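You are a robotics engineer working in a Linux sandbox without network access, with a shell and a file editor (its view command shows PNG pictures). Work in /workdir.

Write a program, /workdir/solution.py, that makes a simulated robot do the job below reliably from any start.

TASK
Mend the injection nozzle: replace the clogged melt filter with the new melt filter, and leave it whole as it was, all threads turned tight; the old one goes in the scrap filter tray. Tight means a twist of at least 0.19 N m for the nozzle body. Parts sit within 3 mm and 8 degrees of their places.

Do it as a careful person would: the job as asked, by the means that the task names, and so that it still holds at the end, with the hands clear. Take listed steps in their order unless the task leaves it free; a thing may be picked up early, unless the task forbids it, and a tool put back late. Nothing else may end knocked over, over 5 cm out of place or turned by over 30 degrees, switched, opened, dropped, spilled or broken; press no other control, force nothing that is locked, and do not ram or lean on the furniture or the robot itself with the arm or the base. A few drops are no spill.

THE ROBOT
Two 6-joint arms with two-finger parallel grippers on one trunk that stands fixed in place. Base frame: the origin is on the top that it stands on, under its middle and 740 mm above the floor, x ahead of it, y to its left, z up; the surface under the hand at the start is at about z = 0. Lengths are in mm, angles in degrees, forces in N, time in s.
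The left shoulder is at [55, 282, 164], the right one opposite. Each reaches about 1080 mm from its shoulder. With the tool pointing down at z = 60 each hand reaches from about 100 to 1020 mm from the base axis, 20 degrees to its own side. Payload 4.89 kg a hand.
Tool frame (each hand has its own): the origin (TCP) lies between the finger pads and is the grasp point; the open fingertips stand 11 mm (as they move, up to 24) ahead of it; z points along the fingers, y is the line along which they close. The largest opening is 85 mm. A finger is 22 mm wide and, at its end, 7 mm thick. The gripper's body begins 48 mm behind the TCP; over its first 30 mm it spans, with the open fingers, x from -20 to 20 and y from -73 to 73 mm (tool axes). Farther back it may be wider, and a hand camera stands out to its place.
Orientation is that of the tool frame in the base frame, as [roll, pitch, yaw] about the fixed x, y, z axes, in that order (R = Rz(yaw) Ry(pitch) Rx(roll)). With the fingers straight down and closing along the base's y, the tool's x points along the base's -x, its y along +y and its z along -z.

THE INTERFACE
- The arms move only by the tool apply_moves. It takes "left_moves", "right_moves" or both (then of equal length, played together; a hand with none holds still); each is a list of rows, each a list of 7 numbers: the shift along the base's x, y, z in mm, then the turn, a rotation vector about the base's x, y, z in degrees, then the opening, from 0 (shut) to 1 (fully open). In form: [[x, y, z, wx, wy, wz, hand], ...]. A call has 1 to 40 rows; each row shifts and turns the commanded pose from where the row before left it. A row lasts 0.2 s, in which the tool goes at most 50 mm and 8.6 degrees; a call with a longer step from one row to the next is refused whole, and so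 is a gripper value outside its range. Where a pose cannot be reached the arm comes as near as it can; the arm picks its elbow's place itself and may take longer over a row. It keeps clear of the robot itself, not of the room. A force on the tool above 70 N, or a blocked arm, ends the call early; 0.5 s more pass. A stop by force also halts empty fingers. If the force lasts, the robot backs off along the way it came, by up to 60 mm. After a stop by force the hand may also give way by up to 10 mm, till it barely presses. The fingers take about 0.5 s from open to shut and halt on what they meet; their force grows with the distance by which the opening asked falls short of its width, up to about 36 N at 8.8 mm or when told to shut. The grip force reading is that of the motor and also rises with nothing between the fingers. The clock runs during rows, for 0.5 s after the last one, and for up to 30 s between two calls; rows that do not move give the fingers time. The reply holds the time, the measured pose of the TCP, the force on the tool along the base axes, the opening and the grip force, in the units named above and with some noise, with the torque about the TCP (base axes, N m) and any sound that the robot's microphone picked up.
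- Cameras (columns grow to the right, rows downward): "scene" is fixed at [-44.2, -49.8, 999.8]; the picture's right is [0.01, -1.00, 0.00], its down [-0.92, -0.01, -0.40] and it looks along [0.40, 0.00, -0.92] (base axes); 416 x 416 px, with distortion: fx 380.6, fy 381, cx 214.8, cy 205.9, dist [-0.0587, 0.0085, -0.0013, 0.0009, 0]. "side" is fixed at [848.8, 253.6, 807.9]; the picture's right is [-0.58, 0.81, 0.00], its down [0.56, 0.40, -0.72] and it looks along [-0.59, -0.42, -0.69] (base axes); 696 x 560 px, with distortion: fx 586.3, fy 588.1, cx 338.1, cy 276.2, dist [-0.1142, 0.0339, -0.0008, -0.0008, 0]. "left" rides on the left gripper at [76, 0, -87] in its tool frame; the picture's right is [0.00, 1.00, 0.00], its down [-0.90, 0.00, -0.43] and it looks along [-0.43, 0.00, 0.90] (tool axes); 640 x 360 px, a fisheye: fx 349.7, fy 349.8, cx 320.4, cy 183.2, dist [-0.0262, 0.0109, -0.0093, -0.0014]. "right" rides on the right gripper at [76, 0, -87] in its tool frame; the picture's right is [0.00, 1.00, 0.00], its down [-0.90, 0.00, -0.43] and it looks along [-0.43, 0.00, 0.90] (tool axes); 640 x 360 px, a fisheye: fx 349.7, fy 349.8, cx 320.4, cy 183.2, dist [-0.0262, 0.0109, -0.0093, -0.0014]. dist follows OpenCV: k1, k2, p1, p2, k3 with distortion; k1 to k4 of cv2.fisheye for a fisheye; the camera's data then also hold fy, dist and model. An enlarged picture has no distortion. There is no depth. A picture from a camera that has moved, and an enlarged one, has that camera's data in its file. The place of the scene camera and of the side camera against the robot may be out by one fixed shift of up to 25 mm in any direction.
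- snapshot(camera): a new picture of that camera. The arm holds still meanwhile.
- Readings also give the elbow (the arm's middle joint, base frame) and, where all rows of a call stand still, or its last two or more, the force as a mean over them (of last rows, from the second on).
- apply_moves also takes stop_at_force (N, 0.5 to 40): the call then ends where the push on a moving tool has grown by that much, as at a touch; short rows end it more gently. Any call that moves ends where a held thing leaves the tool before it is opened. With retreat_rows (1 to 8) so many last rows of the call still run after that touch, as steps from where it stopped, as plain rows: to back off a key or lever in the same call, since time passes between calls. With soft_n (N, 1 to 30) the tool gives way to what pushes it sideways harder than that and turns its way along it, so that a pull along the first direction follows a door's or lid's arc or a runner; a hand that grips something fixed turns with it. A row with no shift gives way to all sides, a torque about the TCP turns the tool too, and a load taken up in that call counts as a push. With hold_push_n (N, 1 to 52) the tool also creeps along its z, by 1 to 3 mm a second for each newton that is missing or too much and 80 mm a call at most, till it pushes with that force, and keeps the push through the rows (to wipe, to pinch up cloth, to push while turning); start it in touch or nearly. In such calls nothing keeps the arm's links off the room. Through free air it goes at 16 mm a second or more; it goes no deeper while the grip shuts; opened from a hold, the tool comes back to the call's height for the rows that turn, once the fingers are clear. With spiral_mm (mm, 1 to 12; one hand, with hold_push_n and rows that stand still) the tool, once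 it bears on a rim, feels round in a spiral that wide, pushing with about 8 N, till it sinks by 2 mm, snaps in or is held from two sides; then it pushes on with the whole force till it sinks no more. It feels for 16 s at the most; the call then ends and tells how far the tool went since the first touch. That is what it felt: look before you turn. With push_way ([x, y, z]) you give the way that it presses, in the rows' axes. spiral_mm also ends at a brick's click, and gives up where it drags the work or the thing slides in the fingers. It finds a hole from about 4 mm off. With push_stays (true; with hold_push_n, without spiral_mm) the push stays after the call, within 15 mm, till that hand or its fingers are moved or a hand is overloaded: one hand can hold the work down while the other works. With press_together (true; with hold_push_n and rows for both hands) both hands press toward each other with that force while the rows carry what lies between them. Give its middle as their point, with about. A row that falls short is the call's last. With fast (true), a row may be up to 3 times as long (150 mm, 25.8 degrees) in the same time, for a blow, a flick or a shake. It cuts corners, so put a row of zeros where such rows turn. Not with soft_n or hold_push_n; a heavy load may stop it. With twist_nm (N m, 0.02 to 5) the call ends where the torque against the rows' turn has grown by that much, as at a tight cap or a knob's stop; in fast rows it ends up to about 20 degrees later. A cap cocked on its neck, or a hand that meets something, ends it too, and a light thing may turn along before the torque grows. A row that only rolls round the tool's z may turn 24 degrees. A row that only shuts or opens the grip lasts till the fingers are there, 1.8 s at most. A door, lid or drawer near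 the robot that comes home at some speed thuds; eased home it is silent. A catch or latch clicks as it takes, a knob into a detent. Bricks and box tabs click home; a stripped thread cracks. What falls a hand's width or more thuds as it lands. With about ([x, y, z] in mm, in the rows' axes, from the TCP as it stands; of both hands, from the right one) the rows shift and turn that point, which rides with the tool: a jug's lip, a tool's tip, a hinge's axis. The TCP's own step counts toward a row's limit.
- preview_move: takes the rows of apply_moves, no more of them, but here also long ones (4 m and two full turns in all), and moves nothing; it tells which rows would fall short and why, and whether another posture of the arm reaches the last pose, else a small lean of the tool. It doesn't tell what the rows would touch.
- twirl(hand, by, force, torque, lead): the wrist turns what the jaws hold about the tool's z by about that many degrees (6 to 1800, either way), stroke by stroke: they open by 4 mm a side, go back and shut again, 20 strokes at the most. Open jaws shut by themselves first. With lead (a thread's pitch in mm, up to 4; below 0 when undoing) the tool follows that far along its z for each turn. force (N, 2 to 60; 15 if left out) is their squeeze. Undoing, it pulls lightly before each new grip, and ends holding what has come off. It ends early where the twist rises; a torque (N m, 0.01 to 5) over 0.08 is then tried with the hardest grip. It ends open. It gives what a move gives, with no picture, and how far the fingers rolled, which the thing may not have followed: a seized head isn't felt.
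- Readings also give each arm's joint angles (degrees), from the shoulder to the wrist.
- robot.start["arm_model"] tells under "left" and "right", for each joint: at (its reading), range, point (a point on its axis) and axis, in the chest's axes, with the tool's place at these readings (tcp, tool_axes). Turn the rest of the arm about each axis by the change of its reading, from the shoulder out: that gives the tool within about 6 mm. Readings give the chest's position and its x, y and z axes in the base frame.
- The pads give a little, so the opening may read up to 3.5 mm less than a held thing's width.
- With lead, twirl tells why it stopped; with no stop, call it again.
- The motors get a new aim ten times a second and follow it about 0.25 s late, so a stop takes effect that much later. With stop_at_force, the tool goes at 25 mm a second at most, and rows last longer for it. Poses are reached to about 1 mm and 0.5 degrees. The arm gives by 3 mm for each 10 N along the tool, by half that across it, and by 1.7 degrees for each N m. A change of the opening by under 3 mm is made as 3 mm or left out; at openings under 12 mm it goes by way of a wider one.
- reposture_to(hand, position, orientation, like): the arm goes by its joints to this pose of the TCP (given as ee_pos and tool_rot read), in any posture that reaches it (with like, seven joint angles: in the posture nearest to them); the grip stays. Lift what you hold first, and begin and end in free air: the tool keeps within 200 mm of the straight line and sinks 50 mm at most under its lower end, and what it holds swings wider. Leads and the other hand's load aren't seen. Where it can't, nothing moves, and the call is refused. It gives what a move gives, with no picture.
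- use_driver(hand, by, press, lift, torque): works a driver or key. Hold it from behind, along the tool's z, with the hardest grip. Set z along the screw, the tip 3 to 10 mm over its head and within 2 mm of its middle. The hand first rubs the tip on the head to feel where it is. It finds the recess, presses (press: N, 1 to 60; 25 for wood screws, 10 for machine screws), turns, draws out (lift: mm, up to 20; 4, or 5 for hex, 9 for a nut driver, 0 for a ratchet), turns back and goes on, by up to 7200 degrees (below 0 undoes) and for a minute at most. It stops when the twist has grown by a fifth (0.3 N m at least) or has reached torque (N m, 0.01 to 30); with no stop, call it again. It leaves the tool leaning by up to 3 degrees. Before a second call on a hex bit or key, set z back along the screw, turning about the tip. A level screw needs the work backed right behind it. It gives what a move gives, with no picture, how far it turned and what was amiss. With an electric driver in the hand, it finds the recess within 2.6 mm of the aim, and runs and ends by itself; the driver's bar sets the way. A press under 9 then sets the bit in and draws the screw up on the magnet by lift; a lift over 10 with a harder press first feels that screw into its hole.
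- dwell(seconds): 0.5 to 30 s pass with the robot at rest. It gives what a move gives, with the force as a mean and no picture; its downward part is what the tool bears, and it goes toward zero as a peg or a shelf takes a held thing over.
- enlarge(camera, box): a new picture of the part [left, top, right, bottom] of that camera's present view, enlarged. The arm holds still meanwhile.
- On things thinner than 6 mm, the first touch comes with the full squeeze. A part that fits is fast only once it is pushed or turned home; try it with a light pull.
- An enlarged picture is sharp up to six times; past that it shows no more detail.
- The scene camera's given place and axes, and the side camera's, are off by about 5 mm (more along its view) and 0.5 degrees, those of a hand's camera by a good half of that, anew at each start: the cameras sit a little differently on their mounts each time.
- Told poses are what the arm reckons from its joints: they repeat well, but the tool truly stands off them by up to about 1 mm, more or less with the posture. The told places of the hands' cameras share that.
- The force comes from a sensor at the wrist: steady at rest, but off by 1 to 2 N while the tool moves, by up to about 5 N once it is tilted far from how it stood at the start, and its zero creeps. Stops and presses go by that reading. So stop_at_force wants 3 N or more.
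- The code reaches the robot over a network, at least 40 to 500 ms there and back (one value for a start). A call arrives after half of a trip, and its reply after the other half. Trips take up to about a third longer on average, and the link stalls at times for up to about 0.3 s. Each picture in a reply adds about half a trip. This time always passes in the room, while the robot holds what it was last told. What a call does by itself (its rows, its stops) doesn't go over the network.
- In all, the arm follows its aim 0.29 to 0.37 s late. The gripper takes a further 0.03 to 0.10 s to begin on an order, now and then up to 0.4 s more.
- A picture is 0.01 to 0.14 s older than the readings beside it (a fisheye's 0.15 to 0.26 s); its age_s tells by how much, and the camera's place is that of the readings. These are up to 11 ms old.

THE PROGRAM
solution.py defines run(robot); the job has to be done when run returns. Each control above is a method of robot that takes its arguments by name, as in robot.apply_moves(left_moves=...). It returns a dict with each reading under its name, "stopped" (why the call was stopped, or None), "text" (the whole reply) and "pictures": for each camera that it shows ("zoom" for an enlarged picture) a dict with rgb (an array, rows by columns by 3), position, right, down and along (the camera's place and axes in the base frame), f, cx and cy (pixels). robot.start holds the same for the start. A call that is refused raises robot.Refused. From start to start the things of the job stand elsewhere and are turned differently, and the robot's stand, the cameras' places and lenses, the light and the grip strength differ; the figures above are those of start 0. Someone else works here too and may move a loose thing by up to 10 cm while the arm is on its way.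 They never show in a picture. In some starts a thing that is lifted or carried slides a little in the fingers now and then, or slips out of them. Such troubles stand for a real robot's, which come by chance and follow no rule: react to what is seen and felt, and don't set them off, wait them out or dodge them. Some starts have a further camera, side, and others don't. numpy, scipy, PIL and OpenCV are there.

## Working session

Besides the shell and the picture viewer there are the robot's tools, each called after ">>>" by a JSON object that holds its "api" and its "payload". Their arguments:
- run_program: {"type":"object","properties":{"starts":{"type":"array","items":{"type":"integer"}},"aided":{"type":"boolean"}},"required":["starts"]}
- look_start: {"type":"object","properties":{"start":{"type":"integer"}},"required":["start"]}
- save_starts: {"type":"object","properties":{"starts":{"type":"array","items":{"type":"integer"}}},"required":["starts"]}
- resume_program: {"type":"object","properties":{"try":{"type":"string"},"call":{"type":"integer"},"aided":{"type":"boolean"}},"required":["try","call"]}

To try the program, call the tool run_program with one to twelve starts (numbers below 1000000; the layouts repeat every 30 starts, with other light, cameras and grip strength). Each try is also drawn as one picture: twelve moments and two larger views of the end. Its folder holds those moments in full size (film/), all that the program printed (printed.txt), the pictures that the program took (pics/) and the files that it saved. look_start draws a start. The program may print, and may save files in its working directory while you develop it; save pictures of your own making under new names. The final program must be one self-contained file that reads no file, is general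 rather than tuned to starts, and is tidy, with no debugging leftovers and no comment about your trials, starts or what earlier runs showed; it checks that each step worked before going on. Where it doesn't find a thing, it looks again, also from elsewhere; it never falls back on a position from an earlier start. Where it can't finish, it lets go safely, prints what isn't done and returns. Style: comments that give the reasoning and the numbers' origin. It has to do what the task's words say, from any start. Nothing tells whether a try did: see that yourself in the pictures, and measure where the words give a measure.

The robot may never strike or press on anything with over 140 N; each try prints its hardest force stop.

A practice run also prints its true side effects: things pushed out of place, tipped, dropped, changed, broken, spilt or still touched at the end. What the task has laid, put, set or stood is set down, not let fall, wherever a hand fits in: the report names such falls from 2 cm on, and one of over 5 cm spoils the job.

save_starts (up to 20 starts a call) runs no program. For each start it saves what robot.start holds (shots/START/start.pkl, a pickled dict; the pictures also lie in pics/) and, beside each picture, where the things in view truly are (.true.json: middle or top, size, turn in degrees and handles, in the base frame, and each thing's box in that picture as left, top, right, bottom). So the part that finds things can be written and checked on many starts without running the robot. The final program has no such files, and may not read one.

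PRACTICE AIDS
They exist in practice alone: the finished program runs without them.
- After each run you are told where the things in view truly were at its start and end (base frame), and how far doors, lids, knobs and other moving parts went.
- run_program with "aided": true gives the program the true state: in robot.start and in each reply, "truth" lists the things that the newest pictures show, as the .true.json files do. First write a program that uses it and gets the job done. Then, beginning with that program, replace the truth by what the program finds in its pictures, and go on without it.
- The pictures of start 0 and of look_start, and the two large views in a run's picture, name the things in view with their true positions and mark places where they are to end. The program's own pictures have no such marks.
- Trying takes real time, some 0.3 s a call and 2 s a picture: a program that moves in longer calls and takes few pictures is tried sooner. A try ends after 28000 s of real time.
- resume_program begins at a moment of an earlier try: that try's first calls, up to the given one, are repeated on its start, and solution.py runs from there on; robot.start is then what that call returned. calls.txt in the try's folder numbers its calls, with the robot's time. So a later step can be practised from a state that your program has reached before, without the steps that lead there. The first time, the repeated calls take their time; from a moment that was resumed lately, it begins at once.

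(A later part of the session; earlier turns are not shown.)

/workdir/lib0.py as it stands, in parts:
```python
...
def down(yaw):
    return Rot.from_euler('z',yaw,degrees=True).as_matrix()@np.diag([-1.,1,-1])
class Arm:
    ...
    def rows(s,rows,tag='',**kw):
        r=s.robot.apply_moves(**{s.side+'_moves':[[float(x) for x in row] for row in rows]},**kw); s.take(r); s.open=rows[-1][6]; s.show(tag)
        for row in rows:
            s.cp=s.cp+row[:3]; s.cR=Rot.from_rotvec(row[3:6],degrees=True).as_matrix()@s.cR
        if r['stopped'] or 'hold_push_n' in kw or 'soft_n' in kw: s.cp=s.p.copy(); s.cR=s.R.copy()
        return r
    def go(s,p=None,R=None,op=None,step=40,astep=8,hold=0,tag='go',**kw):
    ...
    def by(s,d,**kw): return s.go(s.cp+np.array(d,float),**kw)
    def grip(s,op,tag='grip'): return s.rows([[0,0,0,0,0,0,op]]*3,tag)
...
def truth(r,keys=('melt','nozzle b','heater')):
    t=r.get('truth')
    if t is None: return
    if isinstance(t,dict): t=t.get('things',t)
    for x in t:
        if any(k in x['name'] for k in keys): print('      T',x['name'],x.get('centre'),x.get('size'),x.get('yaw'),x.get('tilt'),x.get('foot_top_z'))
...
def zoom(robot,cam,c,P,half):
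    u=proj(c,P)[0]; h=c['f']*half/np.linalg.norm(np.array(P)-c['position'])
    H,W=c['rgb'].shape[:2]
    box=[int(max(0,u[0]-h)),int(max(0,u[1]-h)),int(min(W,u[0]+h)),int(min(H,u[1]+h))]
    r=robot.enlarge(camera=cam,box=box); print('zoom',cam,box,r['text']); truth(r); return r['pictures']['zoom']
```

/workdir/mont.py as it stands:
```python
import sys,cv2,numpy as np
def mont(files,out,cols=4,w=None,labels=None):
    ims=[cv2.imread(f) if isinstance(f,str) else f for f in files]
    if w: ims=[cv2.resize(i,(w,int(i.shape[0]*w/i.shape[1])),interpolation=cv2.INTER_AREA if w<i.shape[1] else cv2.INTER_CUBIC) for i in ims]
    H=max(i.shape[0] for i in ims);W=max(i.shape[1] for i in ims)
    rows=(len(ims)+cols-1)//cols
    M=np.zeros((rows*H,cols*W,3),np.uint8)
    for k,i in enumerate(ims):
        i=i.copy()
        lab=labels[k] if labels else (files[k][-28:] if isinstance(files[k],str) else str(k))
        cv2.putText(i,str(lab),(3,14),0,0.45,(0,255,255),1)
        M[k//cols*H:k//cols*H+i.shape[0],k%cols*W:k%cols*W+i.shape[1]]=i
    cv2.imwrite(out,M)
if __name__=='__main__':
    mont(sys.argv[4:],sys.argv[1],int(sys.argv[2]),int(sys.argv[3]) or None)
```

```bash
cd /workdir; grep -v "T new\|joints allow" runs/005_start0/printed.txt | cut -c1-350 | head -40; python3 mont.py v/m.png 3 600 $(ls runs/005_start0/pics/*.png | grep -v 000_ | tail -7)
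```

```text
twirl: t=133.3 p=[300.  -40.4  98.9] rot=[-179.8, -0.2, 9.4] F=[-0.6  0.1 -0.5] T=[-0.02 -0.09  0.  ] w=52.0 g=0.1 q=[40.3, 3.3, 0.0, 126.0, 129.5, 90.0, -149.1] stop=None
     ['fingers rolled: -730.0', 'strokes: 5']
zoom side [332, 277, 443, 388] 5.03 times; it has an f, cx and cy of its own
      T heater band [227.0, -145.0, 16.0] [43.0, 48.0, 32.0] -83.0 0 [0.0, 32.0]
      T nozzle body [300.0, -40.0, 91.0] [41.0, 47.0, 90.0] -92.0 0 [46.0, 136.0]
twirl: t=201.1 p=[299.8 -40.4 101.7] rot=[-179.9, 0.0, 9.4] F=[ 0.1  0.2 -0.5] T=[-0.03  0.03  0.01] w=52.0 g=0.1 q=[40.3, 3.0, 0.0, 125.7, 128.7, 89.9, -149.1] stop=None
     ['fingers rolled: -720.0', 'strokes: 5']
go: t=203.5 p=[299.5 -40.7 110. ] rot=[-179.9, 0.0, 9.4] F=[-0.7 -0.3 -5.7] T=[ 0.03 -0.09  0.01] w=34.4 g=35.3 q=[40.3, 2.1, 0.0, 125.1, 127.2, 89.9, -149.1] stop=None
go: t=205.8 p=[299.4 -40.6 161.7] rot=[-179.9, 0.0, 9.4] F=[-0.2 -0.2 -5.3] T=[ 0.02 -0.02 -0.01] w=34.4 g=36.1 q=[40.3, -2.4, 0.0, 120.6, 118.2, 89.9, -149.1] stop=None
zoom side [344, 290, 431, 376] 6.50 times; it has an f, cx and cy of its own
      T heater band [227.0, -145.0, 16.0] [43.0, 48.0, 32.0] -83.0 0 [0.0, 32.0]
      T nozzle body [299.0, -41.0, 151.0] [41.0, 47.0, 90.0] -92.0 0 [106.0, 196.0]
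      T clogged melt filter [300.0, -40.0, 65.0] [18.0, 18.0, 46.0] -90.0 0 [42.0, 88.0]
go: t=208.2 p=[298.  -38.9 161.8] rot=[179.8, -0.3, 36.1] F=[-0.2 -0.1 -5.3] T=[-0.01 -0.03  0.02] w=34.4 g=35.6 q=[40.7, -2.3, 0.0, 120.6, 118.5, 90.2, -175.4] stop=None
     ['right hand out of reach, approached as far as the arm can: row 4 (row 4: joint 6 at its end (1 is at the shoulder); short by 2.0 mm and 4.0 degrees)']
      T heater band [227.0, -145.0, 16.0] [43.0, 48.0, 32.0] -83.0 0 [0.0, 32.0]
      T nozzle body [298.0, -39.0, 151.0] [41.0, 47.0, 90.0] -65.0 1 [106.0, 196.0]
      T clogged melt filter [300.0, -40.0, 65.0] [18.0, 18.0, 46.0] -90.0 0 [42.0, 88.0]
go: t=210.7 p=[188.3 -57.8 149.8] rot=[179.9, -0.2, 36.1] F=[-0.3 -0.2 -5.3] T=[ 0.04 -0.04  0.02] w=34.4 g=35.7 q=[50.2, -11.4, 0.0, 130.2, 119.0, 90.2, -165.9] stop=None
go: t=212.6 p=[188.6 -58.4  65.1] rot=[179.9, -0.3, 36.1] F=[ 0.   0.  -5.3] T=[0.   0.01 0.02] w=34.4 g=35.7 q=[50.1, -1.8, 0.0, 137.8, 136.2, 90.2, -166.0] stop=None
go: t=215.0 p=[188.9 -58.1  55.7] rot=[179.9, -0.3, 36.1] F=[ 0.2  0.1 -4. ] T=[ 0.04 -0.04  0.01] w=34.4 g=35.7 q=[50.1, -0.3, 0.0, 138.5, 138.4, 90.2, -166.0] stop=stopped in row 8 (right hand): the force on the tool changed by as much as was asked; the commanded pose now lies on the row's line, as far along as the tool got
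     ["stopped in row 8 (right hand): the force on the tool changed by as much as was asked; the commanded pose now lies on the row's line, as far along as the tool got"]
grip: t=216.8 p=[188.9 -58.1  55.7] rot=[179.9, -0.3, 36.1] F=[-0.4 -0.2 -0.6] T=[ 0.01 -0.06  0.01] w=43.2 g=0.0 q=[50.1, -0.3, 0.0, 138.5, 138.4, 90.2, -166.0] stop=None
grip: t=218.5 p=[188.9 -58.2  55.6] rot=[179.9, -0.3, 36.1] F=[-0.5 -0.1 -0.7] T=[ 0.   -0.06  0.02] w=68.0 g=0.0 q=[50.1, -0.3, 0.0, 138.5, 138.4, 90.2, -166.0] stop=None
      T heater band [227.0, -145.0, 16.0] [43.0, 48.0, 32.0] -83.0 0 [0.0, 32.0]
      T nozzle body [189.0, -58.0, 45.0] [41.0, 47.0, 90.0] -65.0 0 [0.0, 90.0]
      T clogged melt filter [300.0, -40.0, 65.0] [18.0, 18.0, 46.0] -90.0 0 [42.0, 88.0]
go: t=220.6 p=[188.6 -58.4 156. ] rot=[179.9, -0.4, 36.1] F=[-0.5 -0.1 -1.4] T=[ 0.   -0.07  0.02] w=68.0 g=0.0 q=[50.1, -12.0, 0.0, 129.8, 118.1, 90.2, -166.0] stop=None
go: t=222.6 p=[298.8 -39.9 149.2] rot=[179.9, -0.3, 36.1] F=[-0.6  0.6 -0.2] T=[-0.1  -0.1   0.01] w=68.0 g=0.0 q=[40.5, -1.5, 0.0, 121.8, 120.6, 90.1, -175.5] stop=None
      T heater band [227.0, -145.0, 16.0] [43.0, 48.0, 32.0] -83.0 0 [0.0, 32.0]
      T nozzle body [189.0, -58.0, 45.0] [41.0, 47.0, 90.0] -65.0 0 [0.0, 90.0]
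      T clogged melt filter [300.0, -40.0, 65.0] [18.0, 18.0, 46.0] -90.0 0 [42.0, 88.0]
zoom right [247, 97, 393, 243] 4.22 times; it has an f, cx and cy of its own
      T heater band [227.0, -145.0, 16.0] [43.0, 48.0, 32.0] -83.0 0 [0.0, 32.0]
      T nozzle body [189.0, -58.0, 45.0] [41.0, 47.0, 90.0] -65.0 0 [0.0, 90.0]
      T clogged melt filter [300.0, -40.0, 65.0] [18.0, 18.0, 46.0] -90.0 0 [42.0, 88.0]
zoom side [350, 313, 422, 385] 7.75 times; it has an f, cx and cy of its own
      T heater band [227.0, -145.0, 16.0] [43.0, 48.0, 32.0] -83.0 0 [0.0, 32.0]
      T nozzle body [189.0, -58.0, 45.0] [41.0, 47.0, 90.0] -65.0 0 [0.0, 90.0]
      T clogged melt filter [300.0, -40.0, 65.0] [18.0, 18.0, 46.0] -90.0 0 [42.0, 88.0]
```

View /workdir/v/m.png

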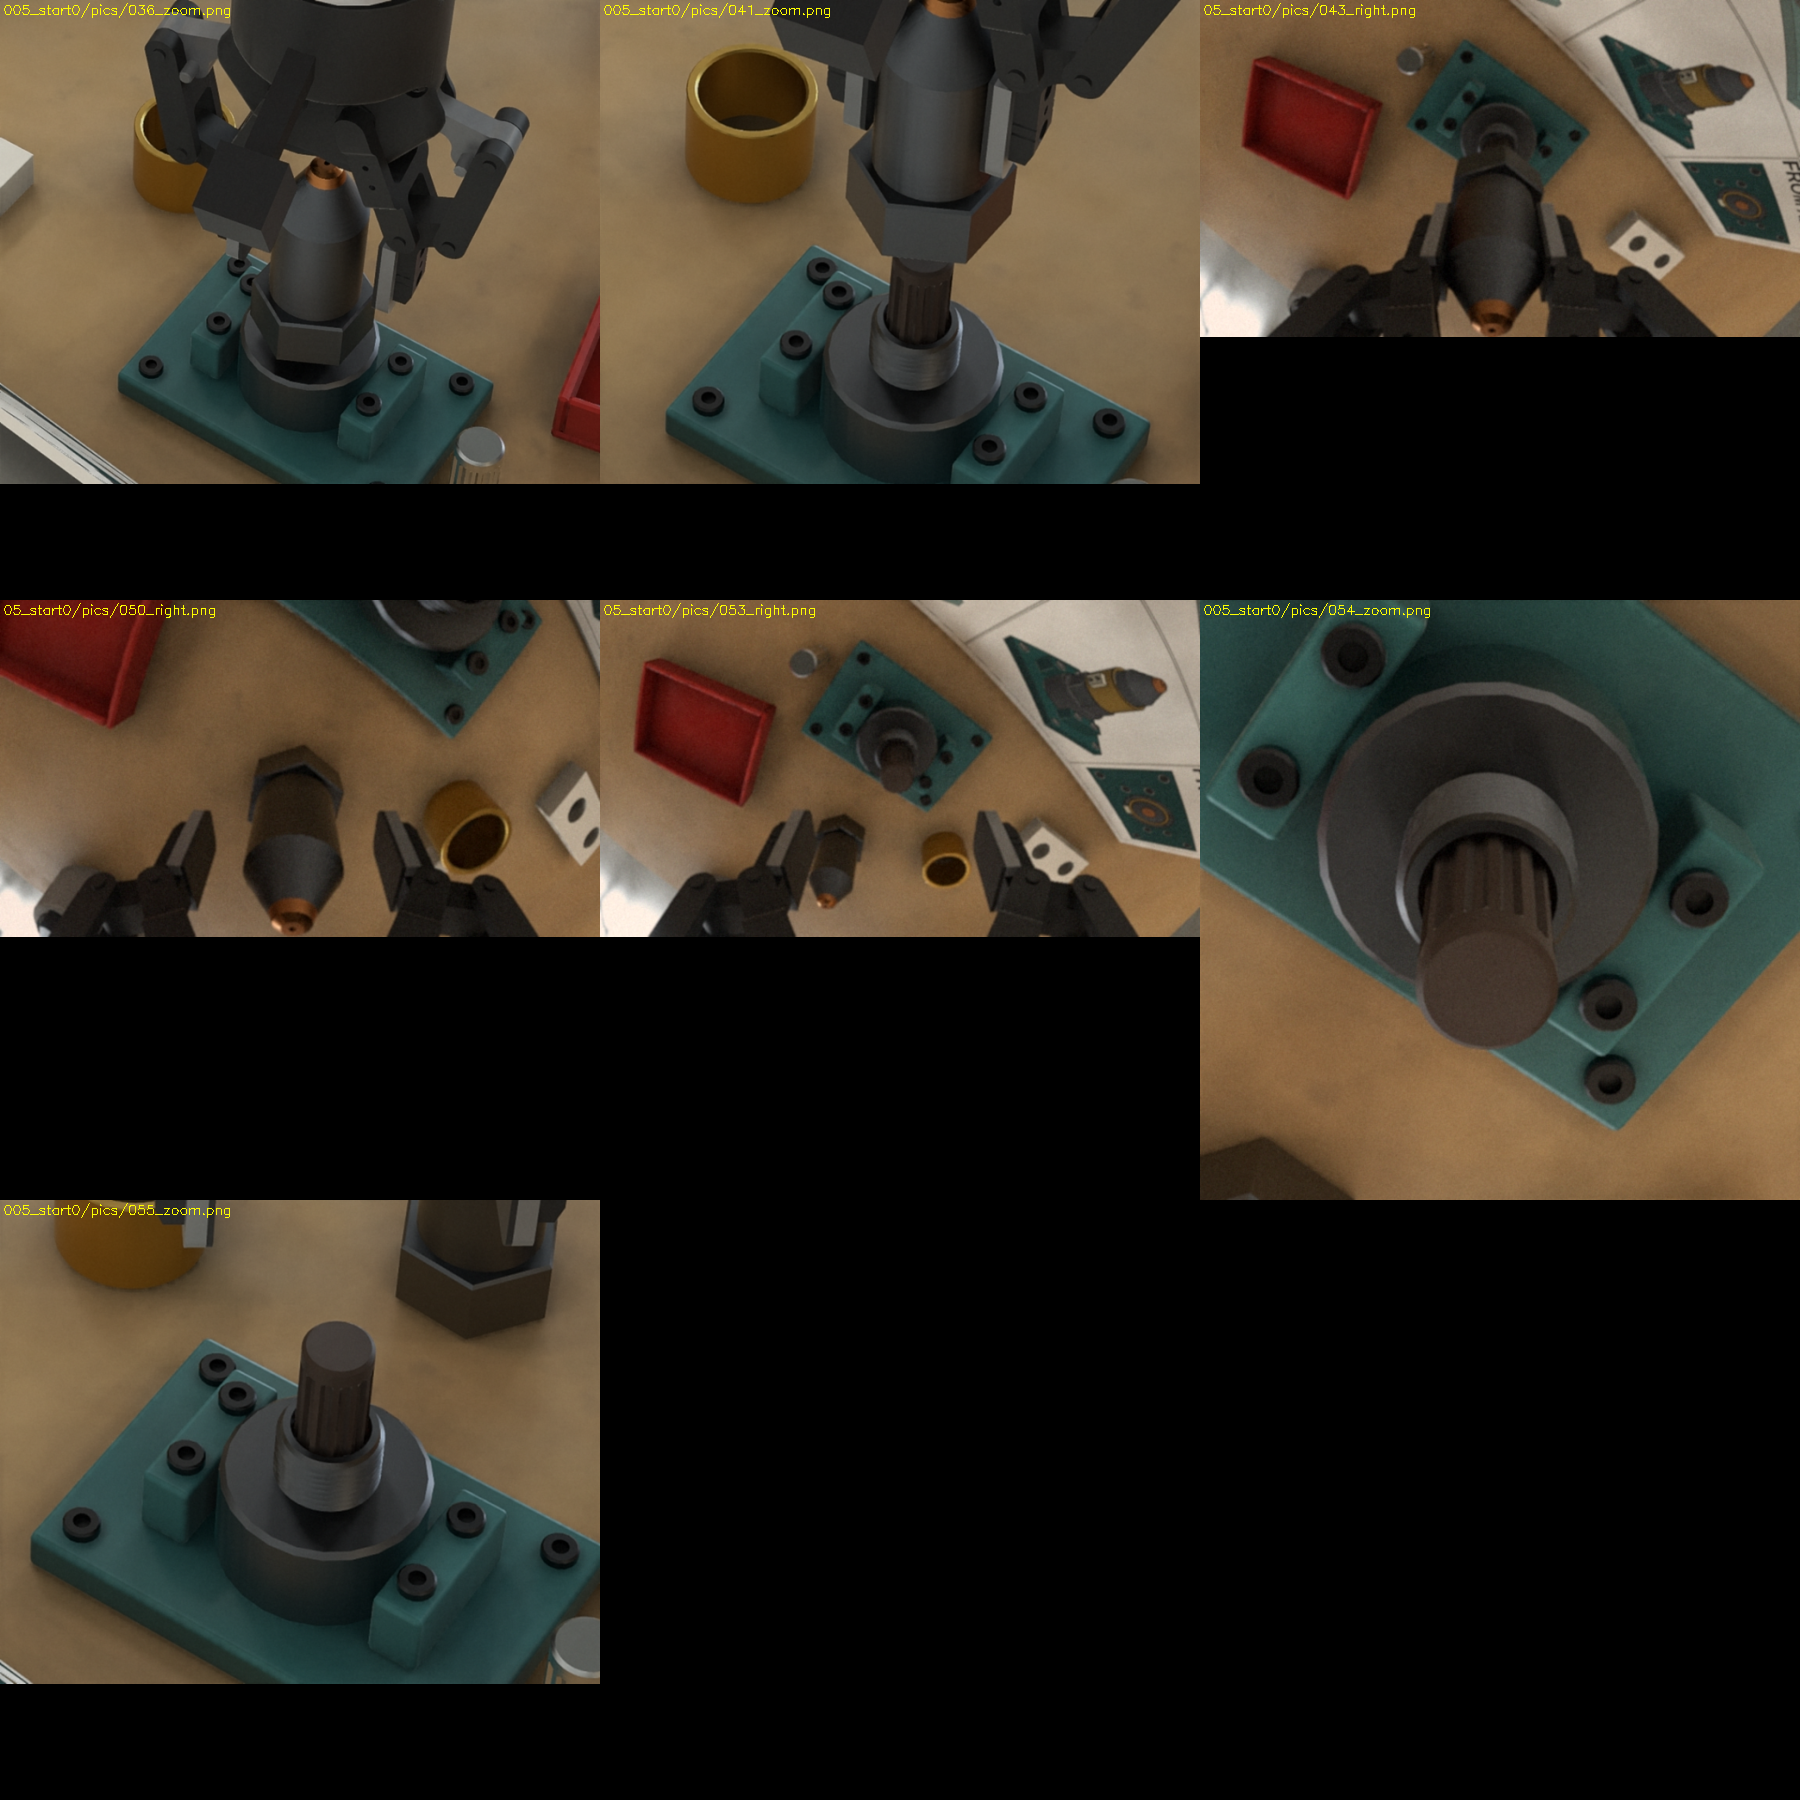

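```bash
cd /workdir; tail -4 runs/005_start0/calls.txt
cat > e3.py <<'E'
import pickle
def run(robot):
    A=Arm(robot,'right'); side=pickle.load(open('/workdir/shots/0/start.pkl','rb'))['pictures']['side']
    A.go(R=down(-60)); A.go(R=down(0),op=0.45)
    A.go([300,-40,110],hold=2); A.go([300,-40,84],step=10,hold=3)
    r=robot.snapshot(camera='right'); truth(r)
    A.grip(0.25); A.grip(0.0)
    r=robot.snapshot(camera='right'); truth(r)
    zoom(robot,'right',r['pictures']['right'],[300,-40,75],40)
    for i in range(4): A.by([0,0,5],step=2,hold=2)
    A.by([0,0,20],step=10,hold=2)
    r=robot.snapshot(camera='right'); truth(r)
    zoom(robot,'side',side,[300,-40,60],40)
    A.go([205,104,124],hold=2)
    A.go([205,104,55],hold=2)
    A.by([0,0,-20],step=2,stop_at_force=4)
    A.grip(0.27); A.grip(0.4)
    r=robot.snapshot(camera='right'); truth(r)
    A.by([0,0,90])
    A.go([300,-40,130],hold=2)
    r=robot.snapshot(camera='right'); truth(r)
    zoom(robot,'right',r['pictures']['right'],[300,-40,55],30)
    A.go([313,41,130],down(90),hold=2)
    r=robot.snapshot(camera='right'); truth(r)
    zoom(robot,'right',r['pictures']['right'],[313,41,30],40)
    A.go([313,41,42],hold=3)
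    r=robot.snapshot(camera='right'); truth(r)
    zoom(robot,'right',r['pictures']['right'],[313,41,30],40)
    A.grip(0.25); A.grip(0.0)
    A.by([0,0,90],hold=2)
    r=robot.snapshot(camera='right'); truth(r)
    A.go([300,-40,125],down(0),hold=2)
    A.go([300,-40,105],hold=3)
    r=robot.snapshot(camera='right'); truth(r)
    zoom(robot,'side',side,[300,-40,60],40)
E
cat lib0.py e3.py > solution.py
```

```text
42 222.6 s apply_moves
43 222.9 s snapshot
44 223.5 s enlarge
45 224.0 s enlarge
```

>>> {"api": "resume_program", "payload": {"try": "005_start0", "call": 42, "aided": true}}

```text
start 0: the program ran to its end; ended at 282 s after 40 calls; force stops 0; side effects: nz filter is still touched; picture: runs/006_start0/film.png
truly, at the start (base frame, mm): new melt filter middle [313.0, 41.0, 23.0], turned -177.0 degrees; heater band middle [297.0, -40.0, 78.0], turned -90.0 degrees; nozzle body middle [300.0, -40.0, 85.0], turned -90.0 degrees; scrap top [205.0, 104.0, 4.0], turned -79.0 degrees; nozzle leaflet middle [468.0, -115.0, 133.0], turned -96.0 degrees; brass bush middle [576.0, 440.0, 15.0], turned 180.0 degrees; parts bin middle [650.0, 480.0, 60.0], turned -89.0 degrees; brass bush middle [574.0, 479.0, 15.0], turned 180.0 degrees; parts bin middle [650.0, -560.0, 60.0], turned -89.0 degrees; sealing ring middle [591.0, -532.0, 8.0], turned 180.0 degrees; brass bush middle [574.0, 520.0, 15.0], turned 180.0 degrees; brass bush middle [626.0, 522.0, 15.0], turned 180.0 degrees; sealing ring middle [589.0, -586.0, 8.0], turned 180.0 degrees; sealing ring middle [649.0, -588.0, 8.0], turned 180.0 degrees
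truly, at the end (base frame, mm): new melt filter middle [299.0, -41.0, 86.0], turned 93.0 degrees; heater band middle [227.0, -145.0, 16.0], turned -83.0 degrees; nozzle body middle [189.0, -58.0, 45.0], turned -65.0 degrees; clogged melt filter middle [204.0, 106.0, 27.0], turned -89.0 degrees; scrap top [205.0, 104.0, 4.0], turned -79.0 degrees; nozzle leaflet middle [468.0, -115.0, 133.0], turned -96.0 degrees; scrap filter tray middle [205.0, 104.0, 13.0], turned -79.0 degrees; filter block middle [290.0, -240.0, 9.0], turned -90.0 degrees; brass bush middle [576.0, 440.0, 15.0], turned 180.0 degrees; parts bin middle [650.0, 480.0, 60.0], turned -89.0 degrees; brass bush middle [574.0, 479.0, 15.0], turned 180.0 degrees; brass bush middle [574.0, 520.0, 15.0], turned 180.0 degrees; brass bush middle [626.0, 522.0, 15.0], turned 180.0 degrees
le body [189.0, -58.0, 45.0] [41.0, 47.0, 90.0] -65.0 0 [0.0, 90.0]
      T clogged melt filter [204.0, 106.0, 27.0] [18.0, 18.0, 46.0] -89.0 0 [4.0, 50.0]
zoom right [205, 146, 430, 360] 2.47 times; it has an f, cx and cy of its own
      T new melt filter [313.0, 41.0, 23.0] [18.0, 18.0, 46.0] -177.0 0 [0.0, 46.0]
      T heater band [227.0, -145.0, 16.0] [43.0, 48.0, 32.0] -83.0 0 [0.0, 32.0]
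      T nozzle body [189.0, -58.0, 45.0] [41.0, 47.0, 90.0] -65.0 0 [0.0, 90.0]
      T clogged melt filter [204.0, 106.0, 27.0] [18.0, 18.0, 46.0] -89.0 0 [4.0, 50.0]
grip: t=271.0 p=[312.2  41.   42.1] rot=[179.7, 0.1, -90.0] F=[-0.4 -0.6 -0.3] T=[ 0.06 -0.06  0.01] w=21.6 g=0.1 q=[46.4, 18.7, 0.0, 117.4, 136.0, 89.7, -43.6] stop=None
grip: t=272.8 p=[312.2  41.   42.2] rot=[179.7, 0.1, -90.0] F=[-0.3 -0.1 -0.4] T=[-0.02 -0.03  0.  ] w=18.0 g=35.5 q=[46.4, 18.7, 0.0, 117.4, 136.0, 89.7, -43.6] stop=None
go: t=274.7 p=[312.4  41.2 132.5] rot=[179.7, 0.1, -90.0] F=[-0.5 -0.6 -1.4] T=[ 0.06 -0.05  0.01] w=18.0 g=36.4 q=[46.4, 10.3, 0.0, 111.7, 121.9, 89.7, -43.6] stop=None
      T new melt filter [312.0, 42.0, 113.0] [18.0, 18.0, 46.0] -176.0 0 [90.0, 136.0]
      T heater band [227.0, -145.0, 16.0] [43.0, 48.0, 32.0] -83.0 0 [0.0, 32.0]
      T nozzle body [189.0, -58.0, 45.0] [41.0, 47.0, 90.0] -65.0 0 [0.0, 90.0]
      T clogged melt filter [204.0, 106.0, 27.0] [18.0, 18.0, 46.0] -89.0 0 [4.0, 50.0]
go: t=279.0 p=[299.  -40.2 124.7] rot=[179.7, -0.1, 179.8] F=[-0.2 -0.3 -1.3] T=[ 0.04 -0.01  0.  ] w=18.0 g=36.0 q=[40.3, 0.6, 0.0, 123.9, 124.7, 89.8, 40.6] stop=None
go: t=280.8 p=[299.  -40.9 105. ] rot=[179.7, -0.1, 179.8] F=[-0.5  0.2 -1.3] T=[-0.06 -0.07  0.01] w=18.0 g=35.5 q=[40.2, 2.5, 0.0, 125.6, 128.3, 89.8, 40.4] stop=None
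      T new melt filter [299.0, -41.0, 86.0] [18.0, 18.0, 46.0] 93.0 0 [63.0, 109.0]
      T heater band [227.0, -145.0, 16.0] [43.0, 48.0, 32.0] -83.0 0 [0.0, 32.0]
      T nozzle body [189.0, -58.0, 45.0] [41.0, 47.0, 90.0] -65.0 0 [0.0, 90.0]
      T clogged melt filter [204.0, 106.0, 27.0] [18.0, 18.0, 46.0] -89.0 0 [4.0, 50.0]
zoom side [362, 321, 411, 369] 11.63 times; it has an f, cx and cy of its own
      T new melt filter [299.0, -41.0, 86.0] [18.0, 18.0, 46.0] 93.0 0 [63.0, 109.0]
      T heater band [227.0, -145.0, 16.0] [43.0, 48.0, 32.0] -83.0 0 [0.0, 32.0]
      T nozzle body [189.0, -58.0, 45.0] [41.0, 47.0, 90.0] -65.0 0 [0.0, 90.0]
      T clogged melt filter [204.0, 106.0, 27.0] [18.0, 18.0, 46.0] -89.0 0 [4.0, 50.0]
```

```bash
cd /workdir; grep -v "T heat\|T nozz" runs/006_start0/printed.txt | cut -c1-200 | head -60; python3 mont.py v/m.png 4 460 $(ls runs/006_start0/pics/*.png | grep -v 000_ | tail -15); tail -3 runs/006_start0/calls.txt
```

```text
go: t=223.8 p=[298.9 -38.7 149.5] rot=[179.5, 0.0, 36.1] F=[-0.7  0.1 -0.4] T=[-0.04 -0.1   0.01] w=68.0 g=0.0 q=[40.9, -1.1, 0.0, 121.4, 120.2, 90.5, -175.2] stop=None
     ['right hand out of reach, approached as far as the arm can: row 1 (row 1: joint 6 at its end (1 is at the shoulder); short by 1.0 mm and 8.0 degrees)']
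go: t=225.6 p=[297.6 -38.9 149.4] rot=[179.5, 0.0, 36.1] F=[ 0.  -0.2 -0.5] T=[0.   0.01 0.01] w=38.0 g=0.1 q=[41.0, -1.2, 0.0, 121.4, 120.2, 90.5, -175.1] stop=None
     ['right hand out of reach, approached as far as the arm can: row 1 (row 1: joint 6 at its end (1 is at the shoulder); short by 1.0 mm and 7.0 degrees)']
go: t=227.3 p=[298.6 -38.  110.4] rot=[179.5, 0.0, 36.1] F=[-0.2  0.1 -0.4] T=[-0.02 -0.03  0.02] w=38.0 g=0.0 q=[41.0, 2.4, 0.0, 124.6, 127.0, 90.5, -175.1] stop=None
go: t=229.5 p=[298.7 -38.6  84.4] rot=[179.5, 0.0, 36.1] F=[-0.3  0.2 -0.1] T=[-0.05 -0.05  0.01] w=38.0 g=0.0 q=[41.0, 5.1, 0.0, 126.6, 131.7, 90.5, -175.1] stop=None
      T new melt filter [313.0, 41.0, 23.0] [18.0, 18.0, 46.0] -177.0 0 [0.0, 46.0]
      T clogged melt filter [300.0, -40.0, 65.0] [18.0, 18.0, 46.0] -90.0 0 [42.0, 88.0]
grip: t=231.8 p=[298.7 -38.6  84.4] rot=[179.5, 0.0, 36.1] F=[-0.7 -0.1 -0.1] T=[ 0.   -0.09  0.01] w=21.2 g=0.0 q=[41.0, 5.1, 0.0, 126.6, 131.7, 90.5, -175.1] stop=None
grip: t=233.5 p=[299.5 -39.7  84.6] rot=[179.2, 0.0, 36.1] F=[ 2.  -3.9  0.4] T=[-0.07 -0.12  0.01] w=17.6 g=36.1 q=[40.9, 5.1, 0.0, 126.6, 131.6, 90.8, -175.1] stop=None
      T new melt filter [313.0, 41.0, 23.0] [18.0, 18.0, 46.0] -177.0 0 [0.0, 46.0]
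      T clogged melt filter [300.0, -40.0, 65.0] [18.0, 18.0, 46.0] -90.0 1 [42.0, 88.0]
zoom right [206, 149, 435, 360] 2.42 times; it has an f, cx and cy of its own
      T new melt filter [313.0, 41.0, 23.0] [18.0, 18.0, 46.0] -177.0 0 [0.0, 46.0]
      T clogged melt filter [300.0, -40.0, 65.0] [18.0, 18.0, 46.0] -90.0 1 [42.0, 88.0]
go: t=236.5 p=[299.2 -39.5  88.2] rot=[179.1, 0.0, 36.1] F=[ 2.6 -3.2 -2.3] T=[-0.1  -0.18  0.  ] w=17.6 g=35.9 q=[41.0, 4.7, 0.0, 126.3, 131.0, 90.9, -175.1] stop=None
go: t=238.4 p=[299.4 -39.4  93.3] rot=[179.1, 0.0, 36.1] F=[ 2.3 -3.  -2.9] T=[-0.14 -0.2  -0.01] w=17.6 g=35.7 q=[41.0, 4.2, 0.0, 125.9, 130.0, 90.9, -175.0] stop=None
go: t=240.4 p=[299.3 -39.3  98.3] rot=[179.1, 0.0, 36.1] F=[ 2.9 -3.2 -2.8] T=[-0.12 -0.17  0.01] w=17.6 g=35.8 q=[41.1, 3.6, 0.0, 125.6, 129.1, 90.9, -175.0] stop=None
go: t=242.3 p=[299.3 -38.  104.6] rot=[179.5, 0.0, 36.1] F=[-0.6  0.8 -2. ] T=[-0.13 -0.08  0.01] w=17.6 g=36.0 q=[41.0, 3.0, 0.0, 125.0, 128.0, 90.5, -175.1] stop=None
go: t=244.1 p=[299.3 -38.  124.6] rot=[179.5, 0.0, 36.1] F=[-0.5  0.1 -2. ] T=[-0.03 -0.08  0.  ] w=17.6 g=36.6 q=[40.9, 1.1, 0.0, 123.4, 124.5, 90.5, -175.2] stop=None
      T new melt filter [313.0, 41.0, 23.0] [18.0, 18.0, 46.0] -177.0 0 [0.0, 46.0]
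      T clogged melt filter [299.0, -38.0, 105.0] [18.0, 18.0, 46.0] -90.0 0 [82.0, 128.0]
zoom side [362, 321, 411, 369] 11.63 times; it has an f, cx and cy of its own
      T new melt filter [313.0, 41.0, 23.0] [18.0, 18.0, 46.0] -177.0 0 [0.0, 46.0]
      T clogged melt filter [299.0, -38.0, 105.0] [18.0, 18.0, 46.0] -90.0 0 [82.0, 128.0]
go: t=247.5 p=[203.6 105.6 124.1] rot=[179.5, -0.2, 36.6] F=[-0.7 -0.3 -1.5] T=[ 0.03 -0.11  0.  ] w=17.6 g=36.3 q=[60.7, 13.4, 0.0, 109.2, 122.6, 90.5, -155.8] stop=None
go: t=249.3 p=[204.  105.8  55.4] rot=[179.5, -0.2, 36.6] F=[-0.7 -0.2 -0.8] T=[ 0.02 -0.11  0.  ] w=17.6 g=36.4 q=[60.7, 19.5, 0.0, 113.4, 132.9, 90.6, -155.9] stop=None
go: t=251.5 p=[204.4 106.1  46.5] rot=[179.5, -0.2, 36.6] F=[-0.6 -0.2  0.3] T=[ 0.01 -0.04  0.02] w=17.6 g=35.7 q=[60.7, 20.5, 0.0, 113.8, 134.3, 90.5, -155.9] stop=stopped in row 7 (right hand): the
     ["stopped in row 7 (right hand): the force on the tool changed by as much as was asked; the commanded pose now lies on the row's line, as far along as the tool got"]
grip: t=253.3 p=[204.4 106.1  46.5] rot=[179.5, -0.2, 36.6] F=[-0.6 -0.1 -0.1] T=[ 0.01 -0.09  0.02] w=22.8 g=0.0 q=[60.7, 20.5, 0.0, 113.8, 134.3, 90.6, -155.9] stop=None
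grip: t=255.1 p=[204.4 106.1  46.5] rot=[179.5, -0.2, 36.6] F=[-0.4 -0.1  0. ] T=[ 0.02 -0.05  0.03] w=33.6 g=0.1 q=[60.7, 20.5, 0.0, 113.8, 134.3, 90.6, -155.9] stop=None
      T new melt filter [313.0, 41.0, 23.0] [18.0, 18.0, 46.0] -177.0 0 [0.0, 46.0]
      T clogged melt filter [204.0, 106.0, 27.0] [18.0, 18.0, 46.0] -89.0 0 [4.0, 50.0]
go: t=257.2 p=[204.1 105.8 136.7] rot=[179.5, -0.3, 36.6] F=[-0.6 -0.5 -0.7] T=[ 0.05 -0.09  0.  ] w=33.6 g=0.1 q=[60.7, 12.5, 0.0, 108.3, 120.8, 90.6, -155.9] stop=None
go: t=259.6 p=[299.2 -39.7 130. ] rot=[179.4, -0.1, 36.3] F=[-0.2  0.5 -0.6] T=[-0.08 -0.02  0.  ] w=33.6 g=0.1 q=[40.8, 0.4, 0.0, 123.2, 123.7, 90.6, -175.4] stop=None
      T new melt filter [313.0, 41.0, 23.0] [18.0, 18.0, 46.0] -177.0 0 [0.0, 46.0]
      T clogged melt filter [204.0, 106.0, 27.0] [18.0, 18.0, 46.0] -89.0 0 [4.0, 50.0]
zoom right [259, 122, 377, 240] 5.31 times; it has an f, cx and cy of its own
      T new melt filter [313.0, 41.0, 23.0] [18.0, 18.0, 46.0] -177.0 0 [0.0, 46.0]
      T clogged melt filter [204.0, 106.0, 27.0] [18.0, 18.0, 46.0] -89.0 0 [4.0, 50.0]
go: t=265.1 p=[312.2  41.4 129.9] rot=[179.7, 0.1, -90.0] F=[-0.6 -0.6 -0.5] T=[ 0.05 -0.09  0.  ] w=33.6 g=0.0 q=[46.4, 10.5, 0.0, 111.8, 122.3, 89.7, -43.6] stop=None
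      T new melt filter [313.0, 41.0, 23.0] [18.0, 18.0, 46.0] -177.0 0 [0.0, 46.0]
      T clogged melt filter [204.0, 106.0, 27.0] [18.0, 18.0, 46.0] -89.0 0 [4.0, 50.0]
zoom right [249, 93, 388, 233] 4.42 times; it has an f, cx and cy of its own
      T new melt filter [313.0, 41.0, 23.0] [18.0, 18.0, 46.0] -177.0 0 [0.0, 46.0]
      T clogged melt filter [204.0, 106.0, 27.0] [18.0, 18.0, 46.0] -89.0 0 [4.0, 50.0]
go: t=268.2 p=[312.2  41.   42.1] rot=[179.7, 0.1, -90.0] F=[-0.5 -0.3 -0.7] T=[ 0.01 -0.08  0.  ] w=33.6 g=0.0 q=[46.4, 18.7, 0.0, 117.4, 136.0, 89.7, -43.6] stop=None
      T new melt filter [313.0, 41.0, 23.0] [18.0, 18.0, 46.0] -177.0 0 [0.0, 46.0]
      T clogged melt filter [204.0, 106.0, 27.0] [18.0, 18.0, 46.0] -89.0 0 [4.0, 50.0]
zoom right [205, 146, 430, 360] 2.47 times; it has an f, cx and cy of its own
      T new melt filter [313.0, 41.0, 23.0] [18.0, 18.0, 46.0] -177.0 0 [0.0, 46.0]
      T clogged melt filter [204.0, 106.0, 27.0] [18.0, 18.0, 46.0] -89.0 0 [4.0, 50.0]
grip: t=271.0 p=[312.2  41.   42.1] rot=[179.7, 0.1, -90.0] F=[-0.4 -0.6 -0.3] T=[ 0.06 -0.06  0.01] w=21.6 g=0.1 q=[46.4, 18.7, 0.0, 117.4, 136.0, 89.7, -43.6] stop=None
grip: t=272.8 p=[312.2  41.   42.2] rot=[179.7, 0.1, -90.0] F=[-0.3 -0.1 -0.4] T=[-0.02 -0.03  0.  ] w=18.0 g=35.5 q=[46.4, 18.7, 0.0, 117.4, 136.0, 89.7, -43.6] stop=None
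go: t=274.7 p=[312.4  41.2 132.5] rot=[179.7, 0.1, -90.0] F=[-0.5 -0.6 -1.4] T=[ 0.06 -0.05  0.01] w=18.0 g=36.4 q=[46.4, 10.3, 0.0, 111.7, 121.9, 89.7, -43.6] stop=None
      T new melt filter [312.0, 42.0, 113.0] [18.0, 18.0, 46.0] -176.0 0 [90.0, 136.0]
      T clogged melt filter [204.0, 106.0, 27.0] [18.0, 18.0, 46.0] -89.0 0 [4.0, 50.0]
go: t=279.0 p=[299.  -40.2 124.7] rot=[179.7, -0.1, 179.8] F=[-0.2 -0.3 -1.3] T=[ 0.04 -0.01  0.  ] w=18.0 g=36.0 q=[40.3, 0.6, 0.0, 123.9, 124.7, 89.8, 40.6] stop=None
go: t=280.8 p=[299.  -40.9 105. ] rot=[179.7, -0.1, 179.8] F=[-0.5  0.2 -1.3] T=[-0.06 -0.07  0.01] w=18.0 g=35.5 q=[40.2, 2.5, 0.0, 125.6, 128.3, 89.8, 40.4] stop=None
      T new melt filter [299.0, -41.0, 86.0] [18.0, 18.0, 46.0] 93.0 0 [63.0, 109.0]
80 280.8 s apply_moves
81 281.1 s snapshot
82 281.6 s enlarge
```

View /workdir/v/m.png

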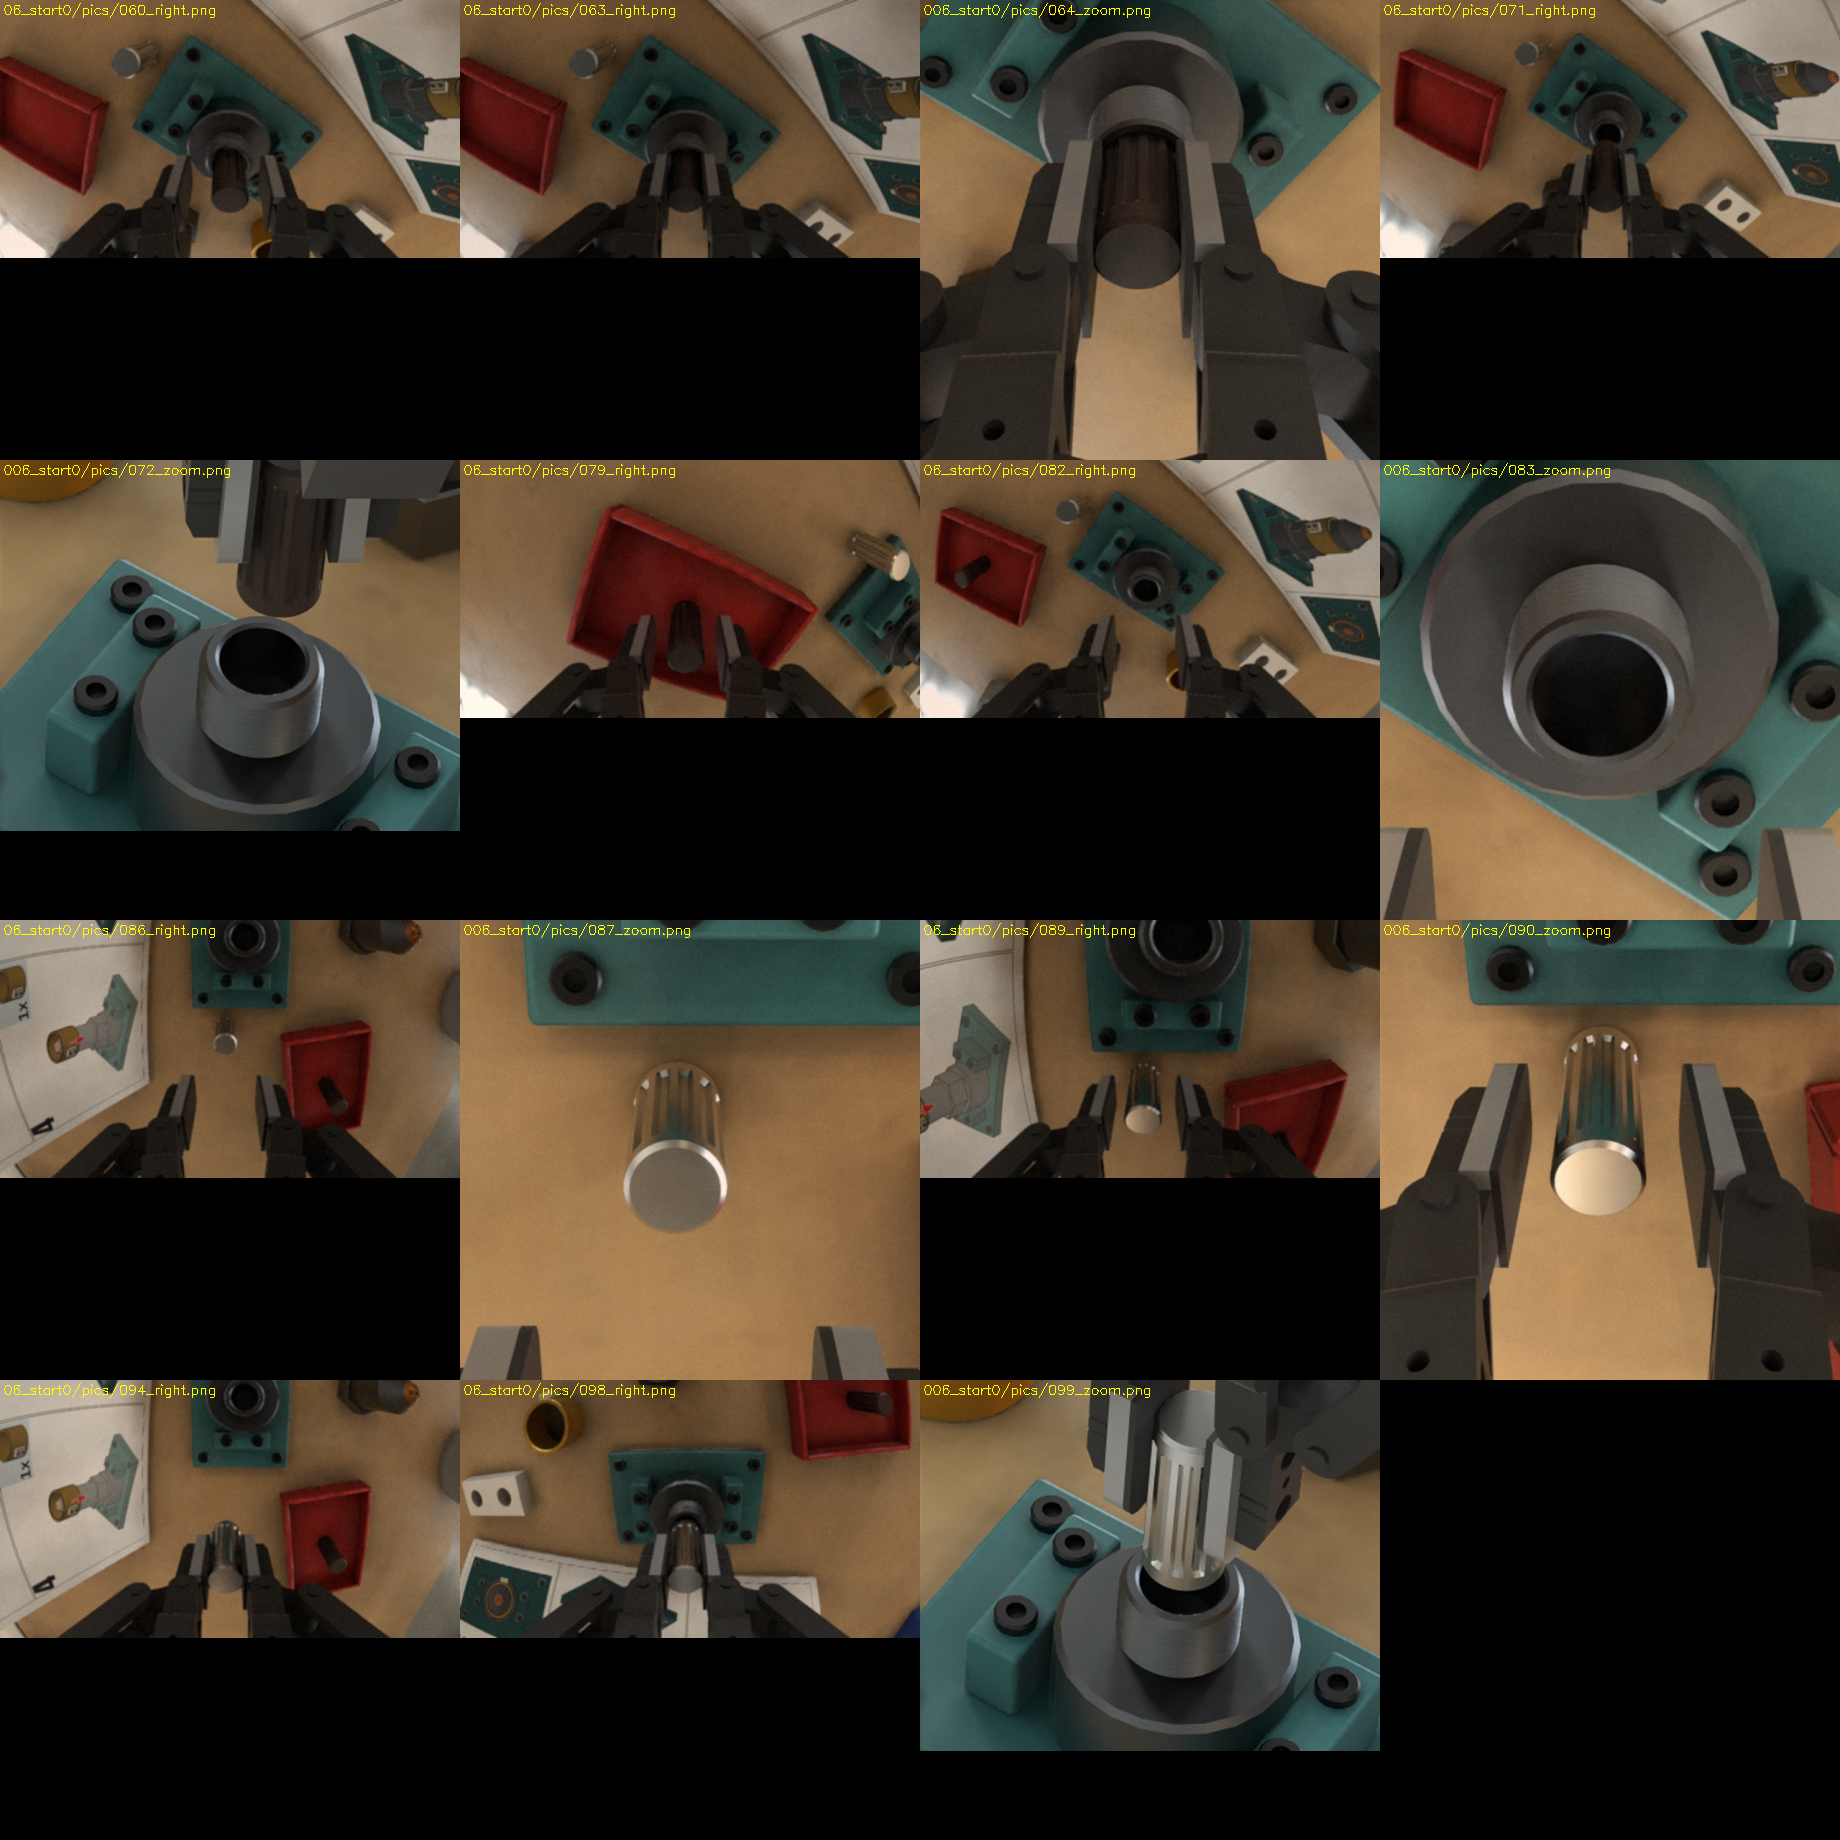

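```bash
cd /workdir; 
cat > e4.py <<'E'
import pickle
def roll(A,deg,lead=0,step=8,tag='roll',op=None,**kw):
    # deg: about base +z (ccw from above = undo)
    n=int(math.ceil(abs(deg)/step)); op=A.open if op is None else op
    return A.rows([[0,0,lead*deg/360/n,0,0,deg/n,op]]*n,tag,**kw)
def run(robot):
    A=Arm(robot,'right'); side=pickle.load(open('/workdir/shots/0/start.pkl','rb'))['pictures']['side']
    A.open=0
    A.by([0,0,-25],step=2,stop_at_force=4)
    A.by([0,0,-4],step=1,stop_at_force=8)
    r=robot.snapshot(camera='right'); truth(r)
    A.grip(0.27); A.grip(0.4)
    r=robot.snapshot(camera='right'); truth(r)
    A.by([0,0,70],op=0.7)
    A.go([189,-58,150],down(0),hold=2)
    r=robot.snapshot(camera='right'); truth(r)
    zoom(robot,'right',r['pictures']['right'],[189,-58,50],50)
    A.go([189,-58,53],hold=3)
    A.grip(0.45);A.grip(0)
    A.by([0,0,100],hold=2)
    r=robot.snapshot(camera='right'); truth(r)
    A.go([300,-40,155],down(160),hold=3)
    A.by([0,0,-30],step=2,stop_at_force=4)
    A.by([0,0,-30],step=2,stop_at_force=4)
    r=robot.snapshot(camera='right'); truth(r)
    zoom(robot,'side',side,[300,-40,70],60)
    for i in range(3):
        roll(A,-100,lead=2,hold_push_n=3)
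        r=robot.snapshot(camera='right'); truth(r)
E
cat lib0.py e4.py > solution.py
```

```text
(no output)
```

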